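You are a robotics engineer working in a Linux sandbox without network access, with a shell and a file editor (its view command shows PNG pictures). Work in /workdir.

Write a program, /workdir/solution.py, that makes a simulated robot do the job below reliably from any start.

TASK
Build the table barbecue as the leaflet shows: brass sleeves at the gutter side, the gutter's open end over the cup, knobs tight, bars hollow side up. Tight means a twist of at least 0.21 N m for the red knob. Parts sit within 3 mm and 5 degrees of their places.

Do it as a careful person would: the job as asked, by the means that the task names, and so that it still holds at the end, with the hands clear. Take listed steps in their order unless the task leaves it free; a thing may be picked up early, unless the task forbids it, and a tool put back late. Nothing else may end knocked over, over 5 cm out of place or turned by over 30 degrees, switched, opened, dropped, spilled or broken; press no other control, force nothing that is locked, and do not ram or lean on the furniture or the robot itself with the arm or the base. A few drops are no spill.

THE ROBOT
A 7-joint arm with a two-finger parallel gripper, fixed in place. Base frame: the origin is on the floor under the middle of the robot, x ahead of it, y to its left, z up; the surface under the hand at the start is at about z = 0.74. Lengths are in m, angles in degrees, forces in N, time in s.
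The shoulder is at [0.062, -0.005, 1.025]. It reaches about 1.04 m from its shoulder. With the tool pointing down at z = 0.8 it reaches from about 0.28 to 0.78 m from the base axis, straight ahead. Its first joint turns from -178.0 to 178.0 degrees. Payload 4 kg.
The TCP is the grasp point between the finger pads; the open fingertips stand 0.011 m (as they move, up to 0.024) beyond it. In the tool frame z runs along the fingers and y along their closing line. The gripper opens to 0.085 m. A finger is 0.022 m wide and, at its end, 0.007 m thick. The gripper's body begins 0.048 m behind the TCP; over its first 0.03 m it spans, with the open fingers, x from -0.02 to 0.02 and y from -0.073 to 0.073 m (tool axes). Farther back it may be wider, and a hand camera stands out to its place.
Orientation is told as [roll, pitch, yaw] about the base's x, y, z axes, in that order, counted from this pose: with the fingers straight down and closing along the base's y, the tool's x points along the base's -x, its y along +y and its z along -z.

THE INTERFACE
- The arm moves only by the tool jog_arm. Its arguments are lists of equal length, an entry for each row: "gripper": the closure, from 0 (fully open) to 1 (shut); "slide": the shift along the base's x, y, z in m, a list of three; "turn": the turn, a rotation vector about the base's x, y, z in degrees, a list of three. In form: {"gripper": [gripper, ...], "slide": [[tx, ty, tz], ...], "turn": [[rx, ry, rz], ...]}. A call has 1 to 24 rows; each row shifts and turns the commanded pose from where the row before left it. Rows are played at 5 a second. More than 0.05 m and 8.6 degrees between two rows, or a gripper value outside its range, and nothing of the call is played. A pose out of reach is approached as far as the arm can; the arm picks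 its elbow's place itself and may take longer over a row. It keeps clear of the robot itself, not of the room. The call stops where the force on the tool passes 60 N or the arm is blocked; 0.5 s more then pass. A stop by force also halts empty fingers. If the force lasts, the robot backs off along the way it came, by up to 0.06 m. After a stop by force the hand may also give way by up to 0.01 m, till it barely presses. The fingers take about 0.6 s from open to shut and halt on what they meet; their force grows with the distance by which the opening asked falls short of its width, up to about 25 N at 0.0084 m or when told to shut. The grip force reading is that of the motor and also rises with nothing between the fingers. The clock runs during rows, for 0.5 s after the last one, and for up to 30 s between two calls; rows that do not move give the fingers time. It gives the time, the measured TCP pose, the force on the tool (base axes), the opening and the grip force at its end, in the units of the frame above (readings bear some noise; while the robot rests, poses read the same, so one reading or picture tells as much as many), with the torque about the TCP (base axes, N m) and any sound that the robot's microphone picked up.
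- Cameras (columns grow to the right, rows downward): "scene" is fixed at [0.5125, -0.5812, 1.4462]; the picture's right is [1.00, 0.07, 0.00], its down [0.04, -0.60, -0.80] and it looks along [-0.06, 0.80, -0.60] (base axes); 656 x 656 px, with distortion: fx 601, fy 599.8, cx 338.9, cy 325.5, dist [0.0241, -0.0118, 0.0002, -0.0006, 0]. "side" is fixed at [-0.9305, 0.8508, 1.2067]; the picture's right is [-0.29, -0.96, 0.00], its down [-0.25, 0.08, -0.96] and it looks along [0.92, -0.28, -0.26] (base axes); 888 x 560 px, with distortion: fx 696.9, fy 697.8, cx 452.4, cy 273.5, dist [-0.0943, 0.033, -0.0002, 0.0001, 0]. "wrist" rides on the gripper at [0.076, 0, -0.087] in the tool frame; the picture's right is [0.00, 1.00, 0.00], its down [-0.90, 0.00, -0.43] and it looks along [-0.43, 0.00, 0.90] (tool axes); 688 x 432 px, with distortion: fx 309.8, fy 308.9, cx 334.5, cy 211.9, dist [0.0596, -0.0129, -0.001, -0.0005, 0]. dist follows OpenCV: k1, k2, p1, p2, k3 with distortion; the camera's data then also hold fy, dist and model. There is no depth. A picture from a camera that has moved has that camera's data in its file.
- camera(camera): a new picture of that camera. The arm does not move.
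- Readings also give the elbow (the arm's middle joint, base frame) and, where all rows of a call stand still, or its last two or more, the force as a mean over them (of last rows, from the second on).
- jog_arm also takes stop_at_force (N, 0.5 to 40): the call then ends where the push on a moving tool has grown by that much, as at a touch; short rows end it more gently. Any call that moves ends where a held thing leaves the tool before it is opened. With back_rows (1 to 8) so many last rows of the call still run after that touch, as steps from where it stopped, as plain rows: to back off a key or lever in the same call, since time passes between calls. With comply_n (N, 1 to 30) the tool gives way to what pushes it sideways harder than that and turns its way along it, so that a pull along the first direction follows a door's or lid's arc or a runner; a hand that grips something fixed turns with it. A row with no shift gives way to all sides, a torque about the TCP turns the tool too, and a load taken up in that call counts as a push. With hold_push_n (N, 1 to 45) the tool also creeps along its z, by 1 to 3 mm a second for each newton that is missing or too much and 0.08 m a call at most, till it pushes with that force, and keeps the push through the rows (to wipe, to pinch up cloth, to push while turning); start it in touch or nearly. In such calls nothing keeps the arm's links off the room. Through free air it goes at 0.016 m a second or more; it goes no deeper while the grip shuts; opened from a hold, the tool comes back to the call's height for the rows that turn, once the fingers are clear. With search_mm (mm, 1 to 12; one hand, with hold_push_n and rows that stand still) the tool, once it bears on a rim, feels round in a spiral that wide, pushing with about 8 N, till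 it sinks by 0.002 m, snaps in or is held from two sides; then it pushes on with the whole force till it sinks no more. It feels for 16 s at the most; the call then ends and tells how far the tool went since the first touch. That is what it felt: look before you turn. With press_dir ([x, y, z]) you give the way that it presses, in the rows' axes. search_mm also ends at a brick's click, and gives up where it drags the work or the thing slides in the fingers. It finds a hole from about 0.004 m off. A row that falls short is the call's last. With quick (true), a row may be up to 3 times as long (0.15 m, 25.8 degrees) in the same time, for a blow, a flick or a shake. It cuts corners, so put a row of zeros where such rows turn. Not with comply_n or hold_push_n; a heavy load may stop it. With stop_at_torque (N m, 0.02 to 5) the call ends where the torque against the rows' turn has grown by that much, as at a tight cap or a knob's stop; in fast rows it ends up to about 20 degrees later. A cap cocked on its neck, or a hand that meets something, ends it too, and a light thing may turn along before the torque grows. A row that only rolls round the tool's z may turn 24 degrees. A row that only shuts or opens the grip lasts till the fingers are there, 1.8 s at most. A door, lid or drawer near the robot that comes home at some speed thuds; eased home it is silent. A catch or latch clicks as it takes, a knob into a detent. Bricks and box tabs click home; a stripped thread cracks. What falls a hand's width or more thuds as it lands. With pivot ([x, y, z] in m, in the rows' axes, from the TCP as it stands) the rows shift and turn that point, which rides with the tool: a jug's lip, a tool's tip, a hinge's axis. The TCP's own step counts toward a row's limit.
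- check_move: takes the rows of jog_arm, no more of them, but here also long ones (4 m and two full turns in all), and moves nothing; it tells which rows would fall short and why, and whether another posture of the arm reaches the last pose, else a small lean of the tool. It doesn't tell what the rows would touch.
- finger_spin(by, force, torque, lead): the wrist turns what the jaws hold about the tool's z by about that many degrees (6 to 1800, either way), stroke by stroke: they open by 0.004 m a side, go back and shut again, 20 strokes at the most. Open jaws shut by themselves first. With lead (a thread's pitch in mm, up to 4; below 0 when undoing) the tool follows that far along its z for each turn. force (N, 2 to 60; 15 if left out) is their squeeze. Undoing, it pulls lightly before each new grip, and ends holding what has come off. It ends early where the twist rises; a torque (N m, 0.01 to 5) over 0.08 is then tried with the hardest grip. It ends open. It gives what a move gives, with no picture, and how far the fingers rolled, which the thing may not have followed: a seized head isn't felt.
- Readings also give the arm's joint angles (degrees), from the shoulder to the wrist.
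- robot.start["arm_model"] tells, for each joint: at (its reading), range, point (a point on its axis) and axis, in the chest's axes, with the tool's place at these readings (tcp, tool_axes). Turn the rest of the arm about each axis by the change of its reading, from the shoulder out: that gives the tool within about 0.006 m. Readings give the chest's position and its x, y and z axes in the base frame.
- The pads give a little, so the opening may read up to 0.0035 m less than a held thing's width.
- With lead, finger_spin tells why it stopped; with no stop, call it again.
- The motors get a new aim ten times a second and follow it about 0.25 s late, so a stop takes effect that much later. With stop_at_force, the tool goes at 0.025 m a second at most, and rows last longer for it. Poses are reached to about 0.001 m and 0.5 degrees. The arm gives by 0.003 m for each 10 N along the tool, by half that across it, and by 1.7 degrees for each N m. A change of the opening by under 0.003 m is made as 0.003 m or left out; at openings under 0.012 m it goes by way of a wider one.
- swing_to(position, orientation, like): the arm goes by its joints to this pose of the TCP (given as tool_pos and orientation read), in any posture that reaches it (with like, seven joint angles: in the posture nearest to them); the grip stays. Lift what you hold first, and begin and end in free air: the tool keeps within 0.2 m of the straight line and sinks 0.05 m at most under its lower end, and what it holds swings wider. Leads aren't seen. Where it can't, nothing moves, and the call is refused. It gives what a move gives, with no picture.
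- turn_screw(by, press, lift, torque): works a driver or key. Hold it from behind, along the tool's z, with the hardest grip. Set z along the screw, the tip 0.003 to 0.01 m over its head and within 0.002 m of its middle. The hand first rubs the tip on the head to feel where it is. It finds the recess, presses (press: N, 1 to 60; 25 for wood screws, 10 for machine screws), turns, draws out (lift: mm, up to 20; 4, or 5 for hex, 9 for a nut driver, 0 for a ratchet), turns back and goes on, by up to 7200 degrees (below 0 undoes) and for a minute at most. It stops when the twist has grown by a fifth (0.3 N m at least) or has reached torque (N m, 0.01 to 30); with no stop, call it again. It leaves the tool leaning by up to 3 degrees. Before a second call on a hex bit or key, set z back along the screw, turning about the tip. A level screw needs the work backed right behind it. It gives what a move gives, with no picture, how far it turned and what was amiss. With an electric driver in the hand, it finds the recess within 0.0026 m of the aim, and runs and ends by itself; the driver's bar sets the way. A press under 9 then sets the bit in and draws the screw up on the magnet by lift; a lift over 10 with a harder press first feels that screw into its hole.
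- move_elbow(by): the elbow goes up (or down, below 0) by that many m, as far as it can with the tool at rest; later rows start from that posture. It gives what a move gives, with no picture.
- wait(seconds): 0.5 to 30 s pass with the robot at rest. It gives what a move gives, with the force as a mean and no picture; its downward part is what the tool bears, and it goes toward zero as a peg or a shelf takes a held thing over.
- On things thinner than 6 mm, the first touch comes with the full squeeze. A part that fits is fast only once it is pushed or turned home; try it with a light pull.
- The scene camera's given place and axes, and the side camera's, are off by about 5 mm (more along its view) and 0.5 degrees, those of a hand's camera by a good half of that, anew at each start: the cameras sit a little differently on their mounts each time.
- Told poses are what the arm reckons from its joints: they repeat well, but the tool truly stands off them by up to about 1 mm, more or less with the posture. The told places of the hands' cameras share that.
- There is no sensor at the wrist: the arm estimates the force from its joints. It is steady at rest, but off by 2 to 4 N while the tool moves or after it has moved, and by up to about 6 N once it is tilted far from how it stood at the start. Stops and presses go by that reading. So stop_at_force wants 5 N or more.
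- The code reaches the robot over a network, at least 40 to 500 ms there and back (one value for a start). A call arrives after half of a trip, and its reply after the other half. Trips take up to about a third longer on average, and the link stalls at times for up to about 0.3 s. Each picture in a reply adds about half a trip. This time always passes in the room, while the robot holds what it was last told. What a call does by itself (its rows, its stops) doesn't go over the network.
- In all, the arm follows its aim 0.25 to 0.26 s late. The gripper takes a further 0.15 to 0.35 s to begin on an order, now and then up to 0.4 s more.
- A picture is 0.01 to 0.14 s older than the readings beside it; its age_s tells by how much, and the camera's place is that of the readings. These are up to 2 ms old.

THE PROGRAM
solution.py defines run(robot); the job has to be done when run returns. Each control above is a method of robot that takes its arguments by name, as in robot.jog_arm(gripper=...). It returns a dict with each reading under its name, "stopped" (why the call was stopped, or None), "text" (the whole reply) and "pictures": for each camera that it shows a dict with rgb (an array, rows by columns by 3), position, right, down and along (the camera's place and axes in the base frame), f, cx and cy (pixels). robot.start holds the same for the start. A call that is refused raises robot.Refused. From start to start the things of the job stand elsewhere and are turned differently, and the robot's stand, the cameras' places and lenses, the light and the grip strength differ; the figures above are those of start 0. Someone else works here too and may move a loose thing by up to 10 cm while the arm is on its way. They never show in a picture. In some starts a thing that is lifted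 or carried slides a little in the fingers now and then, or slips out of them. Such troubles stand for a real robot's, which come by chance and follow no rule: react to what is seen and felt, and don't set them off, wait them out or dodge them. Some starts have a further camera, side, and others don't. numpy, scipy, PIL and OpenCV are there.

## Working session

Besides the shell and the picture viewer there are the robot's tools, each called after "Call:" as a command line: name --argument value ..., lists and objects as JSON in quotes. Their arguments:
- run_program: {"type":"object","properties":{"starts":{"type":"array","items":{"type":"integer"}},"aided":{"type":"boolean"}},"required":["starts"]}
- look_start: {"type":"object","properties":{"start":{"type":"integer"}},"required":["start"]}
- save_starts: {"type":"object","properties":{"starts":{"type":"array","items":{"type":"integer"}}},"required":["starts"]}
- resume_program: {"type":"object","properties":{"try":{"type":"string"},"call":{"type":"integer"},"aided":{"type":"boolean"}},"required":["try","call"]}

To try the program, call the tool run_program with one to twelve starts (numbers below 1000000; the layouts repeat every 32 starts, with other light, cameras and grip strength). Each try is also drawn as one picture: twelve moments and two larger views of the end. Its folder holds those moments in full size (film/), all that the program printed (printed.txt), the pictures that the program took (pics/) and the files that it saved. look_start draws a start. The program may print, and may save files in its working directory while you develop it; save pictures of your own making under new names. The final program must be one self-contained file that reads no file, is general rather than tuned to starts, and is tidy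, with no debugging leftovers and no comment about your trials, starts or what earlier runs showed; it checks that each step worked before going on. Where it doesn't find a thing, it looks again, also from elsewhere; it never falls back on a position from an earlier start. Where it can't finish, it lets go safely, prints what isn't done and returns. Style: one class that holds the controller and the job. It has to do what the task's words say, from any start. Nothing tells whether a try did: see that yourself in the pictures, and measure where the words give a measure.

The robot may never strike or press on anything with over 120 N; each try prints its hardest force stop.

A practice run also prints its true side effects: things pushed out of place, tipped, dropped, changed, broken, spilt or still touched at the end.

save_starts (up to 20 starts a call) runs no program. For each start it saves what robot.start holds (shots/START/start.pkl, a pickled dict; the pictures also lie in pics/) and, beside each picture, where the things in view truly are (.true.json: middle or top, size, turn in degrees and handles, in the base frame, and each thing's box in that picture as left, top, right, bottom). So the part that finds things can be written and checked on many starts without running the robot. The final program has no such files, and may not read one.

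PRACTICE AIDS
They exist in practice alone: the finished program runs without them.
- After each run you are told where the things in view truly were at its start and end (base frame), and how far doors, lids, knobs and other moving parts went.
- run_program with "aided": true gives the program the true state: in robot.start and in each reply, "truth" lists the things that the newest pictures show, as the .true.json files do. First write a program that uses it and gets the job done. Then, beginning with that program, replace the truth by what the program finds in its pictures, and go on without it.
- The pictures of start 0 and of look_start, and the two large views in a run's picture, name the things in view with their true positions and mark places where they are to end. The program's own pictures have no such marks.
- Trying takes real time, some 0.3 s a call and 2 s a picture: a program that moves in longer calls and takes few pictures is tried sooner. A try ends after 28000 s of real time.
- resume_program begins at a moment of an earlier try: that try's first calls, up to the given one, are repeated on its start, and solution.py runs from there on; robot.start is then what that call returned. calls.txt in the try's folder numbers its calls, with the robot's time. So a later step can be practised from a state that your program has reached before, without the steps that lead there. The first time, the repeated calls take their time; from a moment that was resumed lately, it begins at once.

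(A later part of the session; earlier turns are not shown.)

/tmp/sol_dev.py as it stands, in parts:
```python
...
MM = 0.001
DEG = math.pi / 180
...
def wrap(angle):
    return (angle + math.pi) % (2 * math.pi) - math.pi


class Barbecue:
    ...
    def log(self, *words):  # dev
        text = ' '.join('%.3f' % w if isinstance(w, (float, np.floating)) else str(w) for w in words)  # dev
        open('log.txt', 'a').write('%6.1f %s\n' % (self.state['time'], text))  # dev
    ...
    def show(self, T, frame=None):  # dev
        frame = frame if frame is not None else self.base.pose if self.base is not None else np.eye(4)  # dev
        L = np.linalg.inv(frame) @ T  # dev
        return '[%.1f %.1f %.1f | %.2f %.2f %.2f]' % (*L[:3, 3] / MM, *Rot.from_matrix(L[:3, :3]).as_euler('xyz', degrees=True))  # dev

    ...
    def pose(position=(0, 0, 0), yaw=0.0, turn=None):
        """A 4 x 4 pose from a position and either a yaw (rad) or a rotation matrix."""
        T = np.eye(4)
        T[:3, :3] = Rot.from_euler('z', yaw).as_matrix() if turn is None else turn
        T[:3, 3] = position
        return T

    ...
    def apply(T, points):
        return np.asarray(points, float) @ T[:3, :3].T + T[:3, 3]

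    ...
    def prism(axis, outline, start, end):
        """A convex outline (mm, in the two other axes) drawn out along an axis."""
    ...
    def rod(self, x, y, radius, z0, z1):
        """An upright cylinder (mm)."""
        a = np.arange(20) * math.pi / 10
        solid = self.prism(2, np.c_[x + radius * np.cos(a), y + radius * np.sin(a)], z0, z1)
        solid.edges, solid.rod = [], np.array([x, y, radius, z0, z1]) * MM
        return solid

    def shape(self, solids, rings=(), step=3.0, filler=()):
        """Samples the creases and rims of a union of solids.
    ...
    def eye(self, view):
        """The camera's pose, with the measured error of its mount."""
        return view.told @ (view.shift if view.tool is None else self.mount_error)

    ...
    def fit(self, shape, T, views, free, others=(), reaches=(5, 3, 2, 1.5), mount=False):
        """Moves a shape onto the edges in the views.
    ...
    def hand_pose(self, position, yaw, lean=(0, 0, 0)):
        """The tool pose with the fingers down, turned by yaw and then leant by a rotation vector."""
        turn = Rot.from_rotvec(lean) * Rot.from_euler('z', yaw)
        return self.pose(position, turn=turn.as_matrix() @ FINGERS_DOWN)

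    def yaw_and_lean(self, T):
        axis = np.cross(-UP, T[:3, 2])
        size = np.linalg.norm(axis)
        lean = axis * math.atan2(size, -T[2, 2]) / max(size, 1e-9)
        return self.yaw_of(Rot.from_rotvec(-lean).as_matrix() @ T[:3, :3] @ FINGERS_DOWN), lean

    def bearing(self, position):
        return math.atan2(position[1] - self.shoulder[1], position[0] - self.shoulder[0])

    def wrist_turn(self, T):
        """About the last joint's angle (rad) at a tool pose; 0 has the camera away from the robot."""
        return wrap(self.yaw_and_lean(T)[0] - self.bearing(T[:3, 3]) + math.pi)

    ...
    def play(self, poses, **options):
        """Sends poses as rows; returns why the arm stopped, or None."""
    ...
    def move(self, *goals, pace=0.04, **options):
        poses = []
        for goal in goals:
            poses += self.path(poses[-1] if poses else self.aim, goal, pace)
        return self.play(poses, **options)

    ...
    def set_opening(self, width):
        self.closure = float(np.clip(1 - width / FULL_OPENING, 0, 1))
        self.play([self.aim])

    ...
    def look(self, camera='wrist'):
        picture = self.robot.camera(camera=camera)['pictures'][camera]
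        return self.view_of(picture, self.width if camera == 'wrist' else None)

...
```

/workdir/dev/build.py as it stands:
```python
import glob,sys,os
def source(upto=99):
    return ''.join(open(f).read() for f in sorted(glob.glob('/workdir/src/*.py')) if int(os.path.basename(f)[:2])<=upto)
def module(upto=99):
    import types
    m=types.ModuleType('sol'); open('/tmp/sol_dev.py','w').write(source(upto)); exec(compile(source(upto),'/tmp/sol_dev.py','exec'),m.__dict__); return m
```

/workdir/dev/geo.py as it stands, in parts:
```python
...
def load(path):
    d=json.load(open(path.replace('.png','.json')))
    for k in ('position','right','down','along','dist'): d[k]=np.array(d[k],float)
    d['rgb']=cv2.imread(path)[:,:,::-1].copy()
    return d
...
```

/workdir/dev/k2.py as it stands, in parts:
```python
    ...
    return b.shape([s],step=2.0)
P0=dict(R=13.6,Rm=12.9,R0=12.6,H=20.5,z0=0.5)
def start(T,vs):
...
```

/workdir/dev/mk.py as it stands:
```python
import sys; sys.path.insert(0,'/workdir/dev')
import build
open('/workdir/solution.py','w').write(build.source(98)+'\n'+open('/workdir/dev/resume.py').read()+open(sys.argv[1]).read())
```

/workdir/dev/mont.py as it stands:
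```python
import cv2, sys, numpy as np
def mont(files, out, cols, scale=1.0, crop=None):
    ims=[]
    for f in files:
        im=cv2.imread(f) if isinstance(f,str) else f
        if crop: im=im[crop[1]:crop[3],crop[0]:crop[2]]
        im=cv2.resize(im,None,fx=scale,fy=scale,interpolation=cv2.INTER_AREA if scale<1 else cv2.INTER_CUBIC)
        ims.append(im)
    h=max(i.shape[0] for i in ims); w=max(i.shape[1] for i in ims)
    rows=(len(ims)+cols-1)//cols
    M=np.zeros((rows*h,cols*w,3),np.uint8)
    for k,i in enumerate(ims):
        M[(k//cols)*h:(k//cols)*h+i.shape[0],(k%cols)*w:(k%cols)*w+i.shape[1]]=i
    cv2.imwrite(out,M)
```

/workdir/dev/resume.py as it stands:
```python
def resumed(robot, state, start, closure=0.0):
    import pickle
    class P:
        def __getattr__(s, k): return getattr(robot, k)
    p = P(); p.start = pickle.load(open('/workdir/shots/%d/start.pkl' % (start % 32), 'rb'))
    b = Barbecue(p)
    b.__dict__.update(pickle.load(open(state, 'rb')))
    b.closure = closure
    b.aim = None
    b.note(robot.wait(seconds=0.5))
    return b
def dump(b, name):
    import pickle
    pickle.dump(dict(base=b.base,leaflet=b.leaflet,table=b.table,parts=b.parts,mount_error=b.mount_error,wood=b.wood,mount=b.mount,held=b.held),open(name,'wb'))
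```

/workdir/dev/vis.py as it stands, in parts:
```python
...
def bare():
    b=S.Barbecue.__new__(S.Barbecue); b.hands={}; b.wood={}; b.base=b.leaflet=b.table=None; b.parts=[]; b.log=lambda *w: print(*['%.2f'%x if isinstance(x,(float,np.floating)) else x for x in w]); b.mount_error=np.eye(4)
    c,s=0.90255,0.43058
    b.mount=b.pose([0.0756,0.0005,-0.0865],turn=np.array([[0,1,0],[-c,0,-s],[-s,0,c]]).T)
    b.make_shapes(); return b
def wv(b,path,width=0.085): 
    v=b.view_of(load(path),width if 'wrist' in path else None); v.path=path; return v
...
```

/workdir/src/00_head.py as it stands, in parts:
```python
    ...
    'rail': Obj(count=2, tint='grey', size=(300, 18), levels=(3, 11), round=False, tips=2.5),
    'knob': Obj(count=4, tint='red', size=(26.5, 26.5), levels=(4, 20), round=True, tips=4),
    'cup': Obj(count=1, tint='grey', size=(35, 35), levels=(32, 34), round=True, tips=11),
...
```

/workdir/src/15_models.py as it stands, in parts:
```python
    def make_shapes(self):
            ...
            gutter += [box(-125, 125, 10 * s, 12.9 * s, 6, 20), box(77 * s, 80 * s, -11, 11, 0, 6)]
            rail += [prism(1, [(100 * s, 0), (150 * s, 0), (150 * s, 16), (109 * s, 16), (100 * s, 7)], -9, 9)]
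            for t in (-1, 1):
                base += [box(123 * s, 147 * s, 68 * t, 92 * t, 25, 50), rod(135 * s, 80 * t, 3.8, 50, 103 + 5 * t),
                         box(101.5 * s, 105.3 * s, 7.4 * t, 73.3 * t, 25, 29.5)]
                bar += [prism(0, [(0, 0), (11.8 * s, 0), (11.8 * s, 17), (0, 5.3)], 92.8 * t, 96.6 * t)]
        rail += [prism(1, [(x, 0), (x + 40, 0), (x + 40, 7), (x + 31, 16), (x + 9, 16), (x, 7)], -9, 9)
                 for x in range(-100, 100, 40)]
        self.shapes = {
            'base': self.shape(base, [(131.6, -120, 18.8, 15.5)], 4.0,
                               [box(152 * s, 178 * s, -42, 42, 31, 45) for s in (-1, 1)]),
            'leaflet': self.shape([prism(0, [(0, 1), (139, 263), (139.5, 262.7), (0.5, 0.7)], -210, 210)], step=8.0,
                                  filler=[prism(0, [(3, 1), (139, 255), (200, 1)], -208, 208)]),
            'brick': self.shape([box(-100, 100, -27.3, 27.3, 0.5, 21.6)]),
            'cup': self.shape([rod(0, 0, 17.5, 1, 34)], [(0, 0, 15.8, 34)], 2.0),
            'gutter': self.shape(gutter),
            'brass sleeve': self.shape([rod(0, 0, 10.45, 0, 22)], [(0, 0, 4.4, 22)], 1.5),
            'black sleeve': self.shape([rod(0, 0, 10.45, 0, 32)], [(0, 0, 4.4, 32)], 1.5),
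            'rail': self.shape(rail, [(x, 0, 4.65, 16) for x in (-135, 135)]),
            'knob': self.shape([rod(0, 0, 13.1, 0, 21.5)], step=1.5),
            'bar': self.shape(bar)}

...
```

View /workdir/v/a.png

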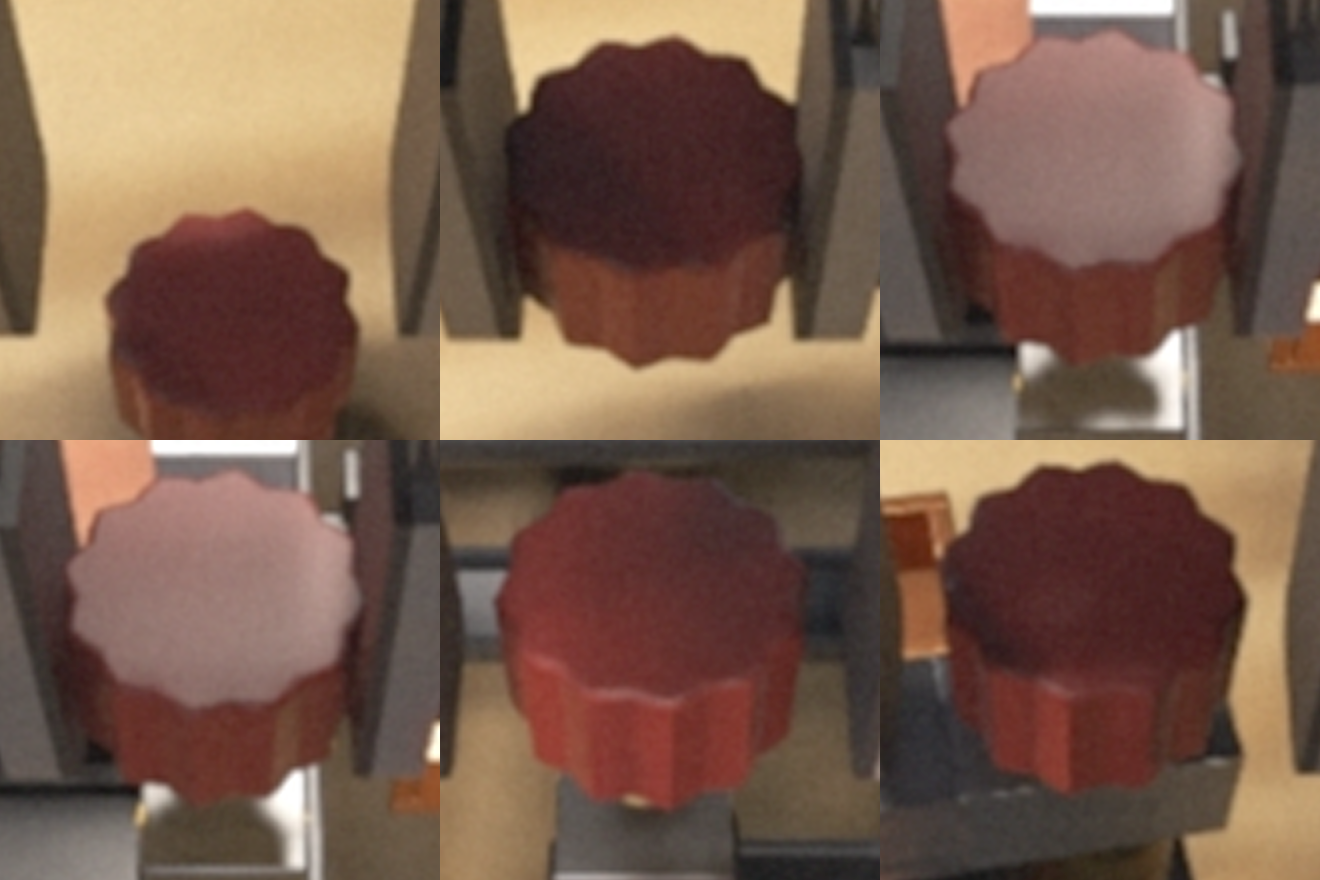

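```bash
cd /workdir/dev; sed -e 's/P0=dict(R=13.6,Rm=12.9,R0=12.6,H=20.5,z0=0.5)/P0=dict(R=14.1,Rm=13.3,R0=12.9,H=20.0,z0=3.5)/' k2.py > k4.py; python k4.py
```

```text
12
8
2
R=14.10(0.05) Rm=12.95(0.09) R0=12.85(0.11) H=20.02(0.42) z0=4.67(0.47)
inlier 0.8657894736842106 found 0.7265774378585086 med 0.19385160932578832
[0.6852 0.2648 0.74  ] -38.84
[0.2868 0.2173 0.74  ] -31.15
[0.2863 0.2175 0.74  ] -30.85
[0.2858 0.2173 0.74  ] -30.68
[0.2863 0.2178 0.74  ] -30.76
[0.286  0.2175 0.74  ] -31.21
[0.2859 0.2174 0.74  ] -30.74
[0.3003 0.1544 0.74  ] -52.04
[0.2998 0.1542 0.74  ] -21.82
[0.302  0.1571 0.74  ] -22.98
[0.2999 0.1544 0.74  ] -21.67
[0.2995 0.1545 0.74  ] -21.66
[0.2995 0.1543 0.74  ] -21.88
[0.4018 0.0414 0.74  ] -38.31
[0.4045 0.0386 0.74  ] -42.5
0.4713157621282964 [-133.3 -80.5 102.0 | -0.16 0.38 172.37]
```

View /workdir/v/a.png

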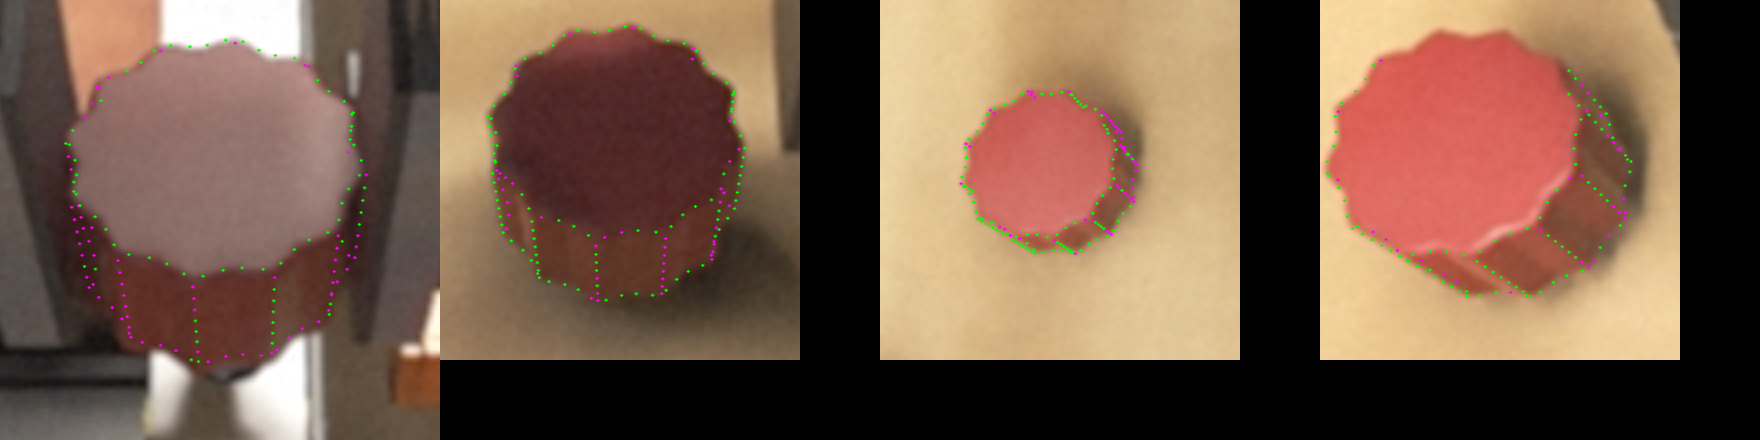

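```bash
cd /workdir; python - <<'E'
import re
p='src/15_models.py'; s=open(p).read()
s=s.replace("""        self.shapes = {
            'base'""","""        angle, radius = np.arange(48) * math.pi / 24, np.tile([14.1, 13.0, 12.85, 13.0], 12)
        knob = prism(2, np.c_[radius * np.cos(angle), radius * np.sin(angle)], 4.6, 20)
        knob.edges, knob.planes = knob.edges[:48:4] + knob.edges[48:], rod(0, 0, 12.55, 4.6, 20).planes
        self.shapes = {
            'base'""")
s=s.replace("'knob': self.shape([rod(0, 0, 13.1, 0, 21.5)], step=1.5),","'knob': self.shape([knob], step=2.0, filler=[rod(0, 0, 7, 0, 4.6)]),")
open(p,'w').write(s)
p='src/00_head.py'; s=open(p).read()
s=s.replace("size=(26.5, 26.5), levels=(4, 20)","size=(28, 28), levels=(6, 19)")
open(p,'w').write(s)
E
tail -32 runs/012_start1/calls.txt | cut -c1-150; cat runs/012_start1/printed.txt | head
```

```text
339 424.1 s jog_arm
340 424.1 s camera
341 425.4 s jog_arm
342 426.1 s jog_arm
343 426.9 s jog_arm
344 427.6 s jog_arm
345 427.7 s camera
346 428.7 s jog_arm
347 429.6 s jog_arm
348 430.5 s jog_arm
349 431.3 s jog_arm
350 432.3 s jog_arm
351 432.3 s camera
352 433.2 s jog_arm
353 433.9 s jog_arm
354 434.7 s jog_arm
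355 435.5 s jog_arm
356 435.5 s camera
357 458.0 s finger_spin
358 458.1 s camera
359 492.0 s finger_spin
360 492.1 s camera
361 525.6 s finger_spin
362 525.6 s camera
363 560.4 s finger_spin
364 560.5 s camera
365 595.1 s finger_spin
366 595.1 s camera
367 628.9 s finger_spin
368 629.0 s camera
369 656.9 s finger_spin
370 656.9 s camera
```

```bash
cd /workdir; cat > dev/x5.py <<'E'
def run(robot):
    b=resumed(robot,'/workdir/runs/012_start1/state.pkl',1,1-0.0145/0.085)
    b.trace=False
    def st(tag): b.log(tag,'w %.1f'%(b.width/MM),b.show(b.tool),'wt %.0f'%(b.wrist_turn(b.tool)/DEG),'lag %.1f'%(wrap(b.yaw_and_lean(b.tool)[0]-b.yaw_and_lean(b.aim)[0])/DEG),b.state['force'],b.state['ft_torque'],b.state['stopped'],b.state.get('sound'))
    st('start')
    centre=b.tool[:3,3].copy()
    def at(wt,z=0): return b.hand_pose(centre+[0,0,z],b.bearing(centre)-math.pi+wt*DEG)
    def sweep(a0,a1,step,z0=0,z1=0,**o):
        n=max(1,math.ceil(abs(a1-a0)/step))
        return b.play([at(a0+(a1-a0)*k/n,z0+(z1-z0)*k/n) for k in range(1,n+1)],**o)
    a=b.wrist_turn(b.tool)/DEG
    total=0
    b.move(at(a,-0.001)); st('eased')
    if a>-80:
        sweep(a,-120,8,-0.001,-0.0013,stop_at_torque=0.2); total+=a+120; st('first'); a=b.wrist_turn(b.tool)/DEG
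    for k in range(14):
        b.set_opening(0.038)
        z=-0.0065
        b.move(at(a,z))
        try: sweep(a,120,24,z,z)
        except robot.Refused as e: b.log('refused',e); b.aim=b.tool.copy(); sweep(a,120,8,z,z)
        b.set_opening(0.015); st('gripped')
        stop=sweep(120,-120,16 if k<5 else 8,z,z,stop_at_torque=0.2); a=b.wrist_turn(b.tool)/DEG; total+=120-a
        st('turned %d'%total)
        if stop: break
    b.look()
    dump(b,'state.pkl')
    for k in range(30):
        if a<-140: break
        sweep(a,a-3,8,z,z); a-=3; st('step')
        if k==0: b.log(b.state['text'])
        if k%5==4: b.look()
E
python dev/mk.py dev/x5.py
```

```text
(no output)
```

Call:
resume_program --try "012_start1" --call 356

```text
start 1: the program ran to its end; ended at 462 s after 18 calls; force stops 0; side effects: grill knob11 is still touched; picture: runs/013_start1/film.png
truly, at the start (base frame, m): firebrick middle [0.522, 0.131, 0.751], turned 47.0 degrees; firebrick middle [0.578, 0.035, 0.751], turned 44.0 degrees; fat cup middle [0.743, 0.193, 0.757], turned 118.0 degrees; fat gutter middle [0.337, 0.262, 0.75], turned -45.0 degrees; notched rail middle [0.647, 0.021, 0.748], turned 45.0 degrees; short brass sleeve middle [0.182, 0.291, 0.751], turned -131.0 degrees; short brass sleeve middle [0.19, 0.348, 0.751], turned 143.0 degrees; notched rail middle [0.706, -0.079, 0.748], turned 13.0 degrees; long black sleeve middle [0.375, 0.161, 0.756], turned 28.0 degrees; long black sleeve middle [0.442, 0.145, 0.756], turned 36.0 degrees; grill bar middle [0.22, 0.457, 0.751], turned -44.0 degrees; grill bar middle [0.202, 0.513, 0.751], turned -43.0 degrees; grill bar middle [0.122, 0.497, 0.751], turned -44.0 degrees; grill bar middle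 [0.09, 0.534, 0.751], turned -41.0 degrees; grill bar middle [0.071, 0.599, 0.751], turned -45.0 degrees; grill bar middle [0.008, 0.659, 0.751], turned -51.0 degrees
truly, at the end (base frame, m): firebrick middle [0.487, 0.419, 0.775], turned -46.0 degrees; firebrick middle [0.427, 0.363, 0.775], turned -46.0 degrees; fat cup middle [0.462, 0.213, 0.766], turned 162.0 degrees; fat gutter middle [0.373, 0.311, 0.8], turned -46.0 degrees; notched rail middle [0.399, 0.335, 0.82], turned -46.0 degrees; short brass sleeve middle [0.493, 0.239, 0.801], turned 96.0 degrees; short brass sleeve middle [0.304, 0.433, 0.801], turned 127.0 degrees; notched rail middle [0.514, 0.448, 0.83], turned -46.0 degrees; long black sleeve middle [0.608, 0.35, 0.806], turned -27.0 degrees; long black sleeve middle [0.419, 0.544, 0.806], turned 81.0 degrees; grill bar middle [0.22, 0.457, 0.751], turned -44.0 degrees; grill bar middle [0.202, 0.513, 0.751], turned -43.0 degrees; grill bar middle [0.122, 0.497, 0.751], turned -44.0 degrees; grill bar middle [0.09, 0.534, 0.751], turned -41.0 degrees; grill bar middle [0.071, 0.599, 0.751], turned -45.0 degrees; grill bar middle [0.008, 0.659, 0.751], turned -51.0 degrees
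```

```bash
cd /workdir; cut -c1-260 runs/013_start1/log.txt
```

```text
 437.0 start w 27.6 [-136.6 -80.1 131.2 | 179.70 -1.50 179.98] wt 74 lag 0.0 [0.5, -1.2, 6.7] [0.06, 0.07, 0.08] None None
 437.7 eased w 27.6 [-137.2 -80.1 131.1 | -179.90 -0.30 -179.92] wt 74 lag 0.1 [-0.3, -2.0, 8.1] [0.12, 0.06, 0.08] None None
 444.7 first w 27.1 [-134.8 -79.8 126.9 | -179.60 -0.30 -14.32] wt -120 lag 0.2 [2.5, -3.1, 2.4] [0.02, 0.05, 0.1] None None
 452.0 gripped w 28.1 [-135.7 -81.6 120.7 | -179.60 0.10 -134.52] wt 120 lag -0.0 [0.8, -3.8, 1.2] [0.06, 0.18, 0.06] None None
 456.7 turned 434 w 28.1 [-132.4 -80.4 120.2 | -179.70 -0.30 -15.02] wt -120 lag 0.0 [4.5, -6.6, -0.3] [-0.04, 0.21, -0.01] None None
 457.6 step w 28.1 [-132.5 -80.4 120.3 | -179.80 -0.50 -17.82] wt -123 lag 0.0 [8.0, -10.3, -7.0] [0.03, -0.03, -0.03] None None
 457.6 time: 457.6
tool_pos: [0.3081, 0.4265, 0.8603]
orientation: [-0.2, 0.5, 116.9]
force: [8.0, -10.3, -7.0]
ft_torque: [0.03, -0.03, -0.03]
gripper_width: 0.0281
gripper_force: 44.3
joint angles: [95.1, 48.7, 62.1, 93.9, -45.7, 66.4, -84.7]
elbow: [0.0399, 0.3189, 1.2981]
joints allow a turn about the tool's z of: [100.0, -350.0]
chest position: [0.0002, -0.0, 1.0249]
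chest axes: [[1.0, 0.0, -0.0003], [0.0, 1.0, 0.0001], [0.0003, -0.0001, 1.0]]
 458.3 step w 28.1 [-136.6 -79.1 120.1 | -179.80 -0.10 -20.52] wt -126 lag 0.0 [12.6, -6.5, -18.3] [0.05, -0.05, -0.01] None None
 459.1 step w 28.1 [-138.0 -78.5 120.3 | -179.80 0.00 -23.32] wt -129 lag 0.2 [11.3, -5.6, -17.5] [0.0, -0.27, -0.02] None None
 459.8 step w 28.1 [-138.1 -78.7 120.3 | -179.80 0.00 -26.22] wt -132 lag 0.3 [10.4, -5.4, -15.6] [0.06, -0.13, 0.05] None None
 460.6 step w 28.1 [-138.1 -78.8 120.3 | -179.80 0.10 -29.22] wt -135 lag 0.3 [10.2, -5.1, -15.8] [0.07, -0.11, 0.05] None None
 461.5 step w 28.1 [-138.2 -78.9 120.3 | -179.80 0.10 -32.72] wt -138 lag -0.2 [8.9, -5.3, -15.8] [0.03, -0.02, -0.02] None None
 462.3 step w 28.1 [-138.3 -78.9 120.3 | -179.90 0.10 -35.42] wt -141 lag 0.1 [9.6, -5.4, -16.3] [0.07, -0.18, -0.01] None None
```

```bash
cd /workdir; ls runs/013_start1/pics runs/013_start1/film; sed -n '318,360p' runs/013_start1/calls.txt | tr '\n' ';'; echo; sed -n '318,358p' runs/012_start1/calls.txt | tr '\n' ';'; cd dev; python - <<'E'
from vis import *
fs=sorted(glob.glob('/workdir/runs/013_start1/pics/*wrist.png'))
print(fs)
ims=[cv2.rotate(cv2.imread(f)[100:400,200:480],cv2.ROTATE_180) for f in ['/workdir/runs/012_start1/pics/397_wrist.png']+fs[:3]]
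mont(ims,'/workdir/v/a.png',4,1.3)
E
```

```text
runs/013_start1/film:
00_402s.png
01_402s.png
02_424s.png
03_424s.png
04_424s.png
05_424s.png
06_447s.png
07_447s.png
08_447s.png
09_447s.png
10_462s.png
11_462s.png

runs/013_start1/pics:
398_wrist.json
398_wrist.png
409_wrist.json
409_wrist.png
415_wrist.json
415_wrist.png
318 394.3 s jog_arm;319 395.0 s jog_arm;320 397.6 s jog_arm;321 397.7 s camera;322 399.3 s jog_arm;323 400.5 s jog_arm;324 402.0 s jog_arm;325 402.0 s camera;326 403.6 s wait;327 408.4 s jog_arm;328 408.4 s camera;329 410.0 s jog_arm;330 410.1 s camera;331 411.0 s jog_arm;332 411.8 s jog_arm;333 413.5 s jog_arm;334 414.7 s jog_arm;335 414.7 s camera;336 416.0 s jog_arm;337 416.1 s camera;338 422.1 s jog_arm;339 424.1 s jog_arm;340 424.1 s camera;341 425.4 s jog_arm;342 426.1 s jog_arm;343 426.9 s jog_arm;344 427.6 s jog_arm;345 427.7 s camera;346 428.7 s jog_arm;347 429.4 s jog_arm;348 430.2 s jog_arm;349 431.0 s jog_arm;350 432.2 s jog_arm;351 432.2 s camera;352 433.1 s jog_arm;353 433.9 s jog_arm;354 434.6 s jog_arm;355 435.4 s jog_arm;356 435.4 s camera;357 437.0 s wait;358 437.7 s jog_arm;359 443.9 s jog_arm;360 444.7 s jog_arm;
318 394.3 s jog_arm;319 395.0 s jog_arm;320 397.6 s jog_arm;321 397.7 s camera;322 399.3 s jog_arm;323 400.5 s jog_arm;324 402.0 s jog_arm;325 402.0 s camera;326 403.6 s wait;327 408.4 s jog_arm;328 408.4 s camera;329 410.0 s jog_arm;330 410.1 s camera;331 411.0 s jog_arm;332 411.8 s jog_arm;333 413.5 s jog_arm;334 414.7 s jog_arm;335 414.7 s camera;336 416.0 s jog_arm;337 416.1 s camera;338 422.1 s jog_arm;339 424.1 s jog_arm;340 424.1 s camera;341 425.4 s jog_arm;342 426.1 s jog_arm;343 426.9 s jog_arm;344 427.6 s jog_arm;345 427.7 s camera;346 428.7 s jog_arm;347 429.6 s jog_arm;348 430.5 s jog_arm;349 431.3 s jog_arm;350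 432.3 s jog_arm;351 432.3 s camera;352 433.2 s jog_arm;353 433.9 s jog_arm;354 434.7 s jog_arm;355 435.5 s jog_arm;356 435.5 s camera;357 458.0 s finger_spin;358 458.1 s camera;['/workdir/runs/013_start1/pics/398_wrist.png', '/workdir/runs/013_start1/pics/409_wrist.png', '/workdir/runs/013_start1/pics/415_wrist.png']
```

View /workdir/v/a.png

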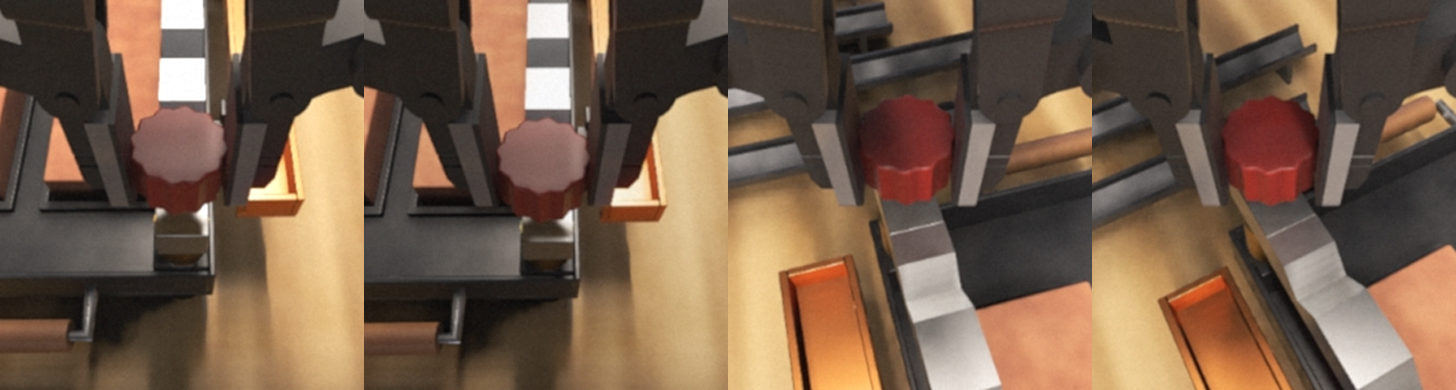

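```bash
cd /workdir/dev; cat > k5.py <<'E'
from vis import *
import pickle
st=pickle.load(open('/workdir/runs/012_start1/state.pkl','rb'))
b=bare(); b.__dict__.update(st)
L=[('012',n,w) for n,w in ((375,.0276),(377,.0276),(380,.0276),(385,.0276),(391,.0276),(397,.0276),(399,.041),(402,.041),(405,.039),(408,.039),(411,.039),(414,.039),(416,.039))]+[('013',n,.028) for n in (398,409,415)]
ims=[]
for r,n,w in L:
    v=wv(b,'/workdir/runs/%s_start1/pics/%d_wrist.png'%(r,n),w)
    fs=[]
    for z in (0.024,0.028,0.032):
      for a in (0,10,20):
        T=b.pose(b.apply(v.tool,[0,0,z]),a*DEG)
        fs.append(b.fit(b.shapes['knob'],T,[v],[.003,.002,.003,.003,.003,.2],(),(10,6,4,3,2)))
    f=max(fs,key=lambda f:f.share)
    print(r,n,'%.2f'%f.share,b.show(f.pose),'in tool',(b.apply(np.linalg.inv(v.tool),f.pose[:3,3])/MM).round(1),(f.doubt[:3]/MM).round(2),sum(np.linalg.norm(g.pose[:3,3]-f.pose[:3,3])<.0005 for g in fs))
E
python k5.py
```

```text
012 375 0.52 [248.6 74.0 1.1 | -0.01 -0.01 37.28] in tool [ 0.4  0.1 26.5] [0.27 0.21 0.41] 9
012 377 0.59 [248.2 73.5 35.2 | 0.01 -0.00 36.09] in tool [-0.3  0.  27.2] [0.24 0.22 0.39] 9
012 380 0.48 [-134.1 -78.6 119.3 | 0.01 0.02 51.76] in tool [-1.1  0.4 27.9] [0.24 0.3  0.45] 6
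012 385 0.51 [-134.3 -80.5 103.0 | 0.02 0.01 52.56] in tool [-2.1  0.  28.7] [0.28 0.37 0.55] 4
012 391 0.56 [-136.2 -80.8 99.0 | 0.01 -0.01 53.06] in tool [-0.9  0.3 27.5] [0.23 0.31 0.46] 6
012 397 0.50 [-134.3 -80.7 96.9 | 0.02 0.01 52.41] in tool [-3.   0.  29.5] [0.25 0.35 0.55] 3
012 399 0.67 [-135.7 -80.4 95.6 | 0.04 0.01 55.82] in tool [-1.   0.2 26.3] [0.19 0.26 0.38] 7
012 402 0.70 [-135.6 -80.6 94.5 | 0.02 0.01 66.62] in tool [ 0.6  0.2 25.3] [0.13 0.26 0.36] 9
012 405 0.69 [-135.8 -80.5 93.1 | 0.03 -0.00 66.78] in tool [ 1.1  0.1 25. ] [0.14 0.26 0.35] 9
012 408 0.70 [-135.6 -80.5 92.1 | 0.03 0.01 65.89] in tool [ 1.5 -0.  25.8] [0.14 0.26 0.36] 9
012 411 0.71 [-135.5 -80.7 90.7 | 0.02 0.05 36.25] in tool [ 1.3  0.1 25.8] [0.23 0.18 0.34] 9
012 414 0.74 [-135.6 -80.8 89.3 | 0.02 0.04 36.74] in tool [ 0.3  0.2 26.5] [0.24 0.17 0.36] 9
012 416 0.66 [-134.7 -81.6 88.6 | -0.01 -0.01 70.56] in tool [-1.4  0.6 26.4] [0.29 0.08 0.36] 7
013 398 0.48 [-136.4 -80.3 99.1 | 0.01 0.01 55.27] in tool [-0.6  0.2 32. ] [0.22 0.32 0.54] 4
013 409 0.64 [-136.2 -80.5 94.4 | 0.01 0.01 73.97] in tool [-2.8  0.2 25.7] [0.09 0.32 0.41] 5
013 415 0.63 [-141.2 -78.4 95.1 | 0.01 0.00 59.55] in tool [-2.2  0.1 25.2] [0.09 0.31 0.38] 3
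```

```bash
cd /workdir/dev; cat > k6.py <<'E'
from vis import *
import pickle
st=pickle.load(open('/workdir/runs/012_start1/state.pkl','rb'))
b=bare(); b.__dict__.update(st)
print(b.show(b.base.pose,np.eye(4)))
L=[('012',n,w) for n,w in ((397,.0276),(399,.041),(405,.039),(414,.039),(416,.039))]+[('013',n,.028) for n in (398,409,415)]
ims=[]
for r,n,w in L:
    v=wv(b,'/workdir/runs/%s_start1/pics/%d_wrist.png'%(r,n),w)
    f=b.fit(b.shapes['base'],b.base.pose,[v],[.005,.005,.001,.002,.002,.03],[p for p in b.parts if p.place],(16,12,8,6,4,3,2))
    print(r,n,'%.2f'%f.share,f.seen,b.show(f.pose))
E
python k6.py
```

```text
[458.5 388.9 740.0 | 0.00 0.00 -45.28]
012 397 0.54 589 [0.3 -0.6 -0.3 | 0.05 0.03 -0.14]
012 399 0.63 330 [-0.9 -0.6 -2.2 | -0.02 0.01 -0.09]
012 405 0.61 345 [0.9 -2.3 1.0 | 0.03 0.07 -0.11]
012 414 0.61 311 [0.9 -2.5 0.8 | 0.03 0.06 -0.14]
012 416 0.59 358 [0.5 -0.9 0.5 | -0.00 -0.01 -0.07]
013 398 0.56 600 [0.5 -0.6 -0.7 | 0.02 -0.02 -0.23]
013 409 0.70 421 [-0.2 -1.4 -0.7 | 0.19 0.05 -0.37]
013 415 0.63 488 [-4.5 -1.5 -0.3 | 0.16 0.04 -1.07]
```

```bash
cd /workdir; grep -v "jog" runs/011_start1/log.txt | sed -n '60,200p' | cut -c1-150 | head -70; grep -c jog runs/011_start1/log.txt; grep jog runs/011_start1/log.txt | sed -n '20,60p' | cut -c1-110
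```

```text
  35.0 bar [-217.6 -123.7 0.0 | -0.00 -0.00 90.36]
  35.0 bar [-510.5 -132.0 -0.0 | -0.00 0.00 82.54]
  35.0 gutter [2.2 -175.9 0.0 | -0.00 0.00 0.06]
  35.0 bar [-365.5 -161.6 -0.0 | -0.00 -0.00 95.47]
  35.0 brick [333.4 -164.3 -0.0 | 0.00 -0.00 90.06]
  35.0 bar [-315.9 -164.8 0.0 | -0.00 0.00 91.60]
  35.0 black sleeve [101.5 -220.5 0.0 | -0.00 -0.00 0.00]
  35.0 cup [339.3 64.3 -0.0 | -0.00 -0.00 0.00]
  35.0 black sleeve [160.1 -185.2 0.0 | -0.00 -0.00 -0.00]
  35.0 brass sleeve [-127.7 -266.0 0.0 | 0.00 0.00 0.00]
  35.0 knob [0.7 -242.6 0.0 | 0.00 0.00 -0.00]
  35.0 brass sleeve [-162.0 -219.0 -0.0 | 0.00 0.00 -0.00]
  35.0 knob [249.1 76.1 -0.0 | 0.00 0.00 -0.00]
  35.0 knob [54.1 -276.7 0.0 | 0.00 0.00 0.00]
  35.0 knob [210.2 -287.5 0.0 | 0.00 0.00 0.00]
  35.0 STEP brick [-0.0 40.4 25.0 | 0.00 0.00 0.00] pitch 10.000 roll 0.000 [226.0 -135.8 0.0 | 0.00 -0.00 92.37]
  60.0   recheck brick 0.652 172 [-0.6 -1.6 -0.0 | 0.00 -0.00 -0.18]
  61.5   recheck brick 0.666 122 [0.1 -0.2 -0.0 | 0.00 0.00 0.04]
  66.2   down None [-0.1 -0.1 0.7 | -0.11 -0.20 0.04] [-0.1, -1.3, 0.0]
  67.4   shut 55.200 44.200 [-0.4, -0.8, 0.3]
  67.4   held 0.710 102 [-0.1 -0.3 -1.2 | 0.05 -0.25 0.00] [1.99 0.09 0.21 4.92 4.14 1.02]
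  68.7   lifted None 55.200 [1.0, -1.2, -6.2] [0.2, 0.13, 0.03]
  68.7   held 0.784 98 [0.2 0.2 0.8 | -0.03 0.66 -0.19] [1.99 0.09 0.19 4.92 3.89 0.96]
  75.0   carried None 55.200
  75.0   held 0.860 98 [-0.1 0.1 0.3 | -0.01 -0.36 0.15] [1.99 0.08 0.17 4.92 3.59 0.88]
  75.0   base 0.750 391 [-0.4 0.5 0.0 | -0.01 -0.00 -0.01] [0.46 0.04 0.07 0.48 0.47 0.43]
  78.6   held 0.892 99 [-0.1 -0.0 -0.0 | 0.00 -0.05 -0.00] [1.99 0.08 0.17 4.92 3.52 0.86]
  78.6   base 0.806 298 [-0.2 0.5 -0.5 | -0.01 -0.01 -0.01] [0.95 0.05 0.07 0.48 0.48 0.45]
  81.9   over [0.3 0.2 7.2 | 0.02 0.31 0.05] [1.8, 0.1, -5.3]
  83.1   set None [0.2 0.3 -0.6 | 0.02 0.11 -0.05] [1.8, -1.3, -2.8] [0.47, 0.22, -0.07]
  83.1   held 0.836 99 [-0.2 -0.1 0.2 | 0.01 -0.46 -0.13] [1.99 0.08 0.18 4.92 3.58 0.88]
  87.2   base 0.749 1149 [-0.4 0.1 -0.3 | -0.01 -0.01 -0.02] [0.07 0.04 0.08 0.47 0.44 0.34]
  87.2   placed 0.976 170 [1.0 -0.3 -0.4 | -0.02 -0.29 -0.19]
  87.2 STEP brick [-0.0 -40.4 25.0 | 0.00 0.00 0.00] pitch 10.000 roll 0.000 [333.4 -164.3 -0.0 | 0.00 -0.00 90.06]
  93.4   recheck brick 0.672 172 [0.0 -1.9 -0.0 | 0.00 -0.00 -0.90]
  94.9   recheck brick 0.599 122 [0.1 0.3 -0.0 | -0.00 0.00 -0.11]
  97.4   down None [-0.8 -0.2 0.1 | 0.02 -0.10 -0.13] [0.1, -0.3, 0.1]
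  98.5   shut 55.200 43.400 [-2.2, -0.1, 1.7]
  98.5   held 0.658 100 [-0.1 -0.3 -1.1 | 0.05 -0.34 0.11] [1.99 0.09 0.22 4.92 5.05 1.24]
 100.0   lifted None 55.200 [0.8, 0.0, -5.1] [0.08, 0.12, 0.04]
 100.0   held 0.778 100 [0.1 0.3 0.9 | -0.04 0.19 0.10] [1.99 0.08 0.18 4.92 3.85 0.95]
 107.1   carried None 55.200
 107.1   held 0.864 100 [0.0 -0.1 -0.0 | 0.01 0.35 -0.06] [1.99 0.08 0.17 4.92 3.55 0.86]
 107.1   base 0.727 327 [-0.4 0.2 0.4 | -0.01 -0.00 -0.00] [0.1  0.05 0.07 0.48 0.48 0.44]
 110.6   held 0.880 100 [-0.0 0.0 -0.1 | -0.00 0.03 -0.02] [1.99 0.08 0.17 4.92 3.55 0.86]
 110.6   base 0.600 268 [-0.5 0.2 0.1 | -0.01 -0.01 -0.00] [0.1  0.05 0.08 0.48 0.49 0.47]
 114.0   over [0.3 -0.4 7.1 | 0.02 -0.15 0.01] [1.1, -1.4, -5.2]
 115.1   set None [0.2 -0.1 -0.6 | 0.02 0.05 0.01] [1.7, -1.1, -5.2] [0.09, 0.23, 0.02]
 115.1   held 0.870 100 [-0.0 0.0 -0.1 | -0.00 0.01 0.02] [1.99 0.08 0.17 4.92 3.6  0.87]
 119.1   base 0.727 977 [-0.1 0.1 0.1 | 0.01 -0.02 -0.03] [0.09 0.04 0.08 0.47 0.44 0.37]
 119.1   placed 0.970 170 [0.8 -0.8 -0.4 | 0.01 0.49 0.02]
 119.1 STEP cup [131.6 -120.0 9.0 | 0.00 0.00 0.00] pitch 10.000 roll 0.000 [339.3 64.3 -0.0 | -0.00 0.00 60.00]
 124.5   recheck cup 0.796 130 [-1.6 -0.0 0.0 | 0.00 -0.00 0.00]
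 126.0   recheck cup 0.713 162 [0.6 -0.5 0.0 | -0.00 0.00 -0.00]
 131.3   down None [-0.3 -0.3 -1.0 | 0.01 0.20 -0.08] [1.6, -1.6, -0.4]
 132.5   shut 34.100 42.300 [1.4, -1.4, -0.2]
 132.5   held 0.716 154 [1.6 -0.1 0.2 | 0.01 0.10 0.00] [0.19 0.09 0.24 3.42 4.59 0.  ]
 133.8   lifted None 34.100 [1.1, -1.8, -0.8] [0.36, 0.16, 0.06]
 133.8   held 0.678 154 [-0.0 -0.0 -0.1 | 0.01 -0.04 -0.00] [0.23 0.11 0.26 3.6  5.14 0.  ]
 139.3   carried None 34.100
 139.3   held 0.876 155 [0.2 0.0 0.4 | 0.10 0.02 0.00] [0.18 0.09 0.21 3.21 4.56 0.  ]
 139.3   base 0.603 430 [1.0 0.8 0.5 | -0.00 -0.00 -0.01] [0.06 0.05 0.17 0.48 0.49 0.43]
 142.8   held 0.888 155 [-0.0 -0.0 0.0 | -0.02 0.08 -0.00] [0.17 0.09 0.2  3.12 4.35 0.  ]
 142.8   base 0.594 393 [1.2 1.1 0.4 | -0.00 -0.00 -0.01] [0.06 0.06 0.14 0.47 0.49 0.44]
 146.3   over [0.0 0.2 9.8 | 0.40 0.16 0.34] [0.1, -0.9, -1.5]
 147.7   set None [0.8 -0.1 0.2 | 0.30 -0.04 0.33] [3.1, 1.1, 0.4] [0.21, 0.13, 0.25]
 147.7   held 0.819 154 [0.1 0.0 -0.0 | 0.03 -0.09 0.00] [0.23 0.1  0.22 3.33 5.57 0.  ]
 151.6   base 0.691 615 [1.1 1.0 0.5 | -0.00 -0.00 -0.02] [0.07 0.06 0.17 0.49 0.49 0.43]
 151.6   placed 0.903 105 [-0.4 0.2 -0.1 | 0.02 0.08 0.02]
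 151.6 STEP gutter [0.0 -116.0 55.0 | 0.00 0.00 0.00] pitch 10.000 roll 0.000 [2.2 -175.9 0.0 | -0.00 0.00 0.06]
0
```

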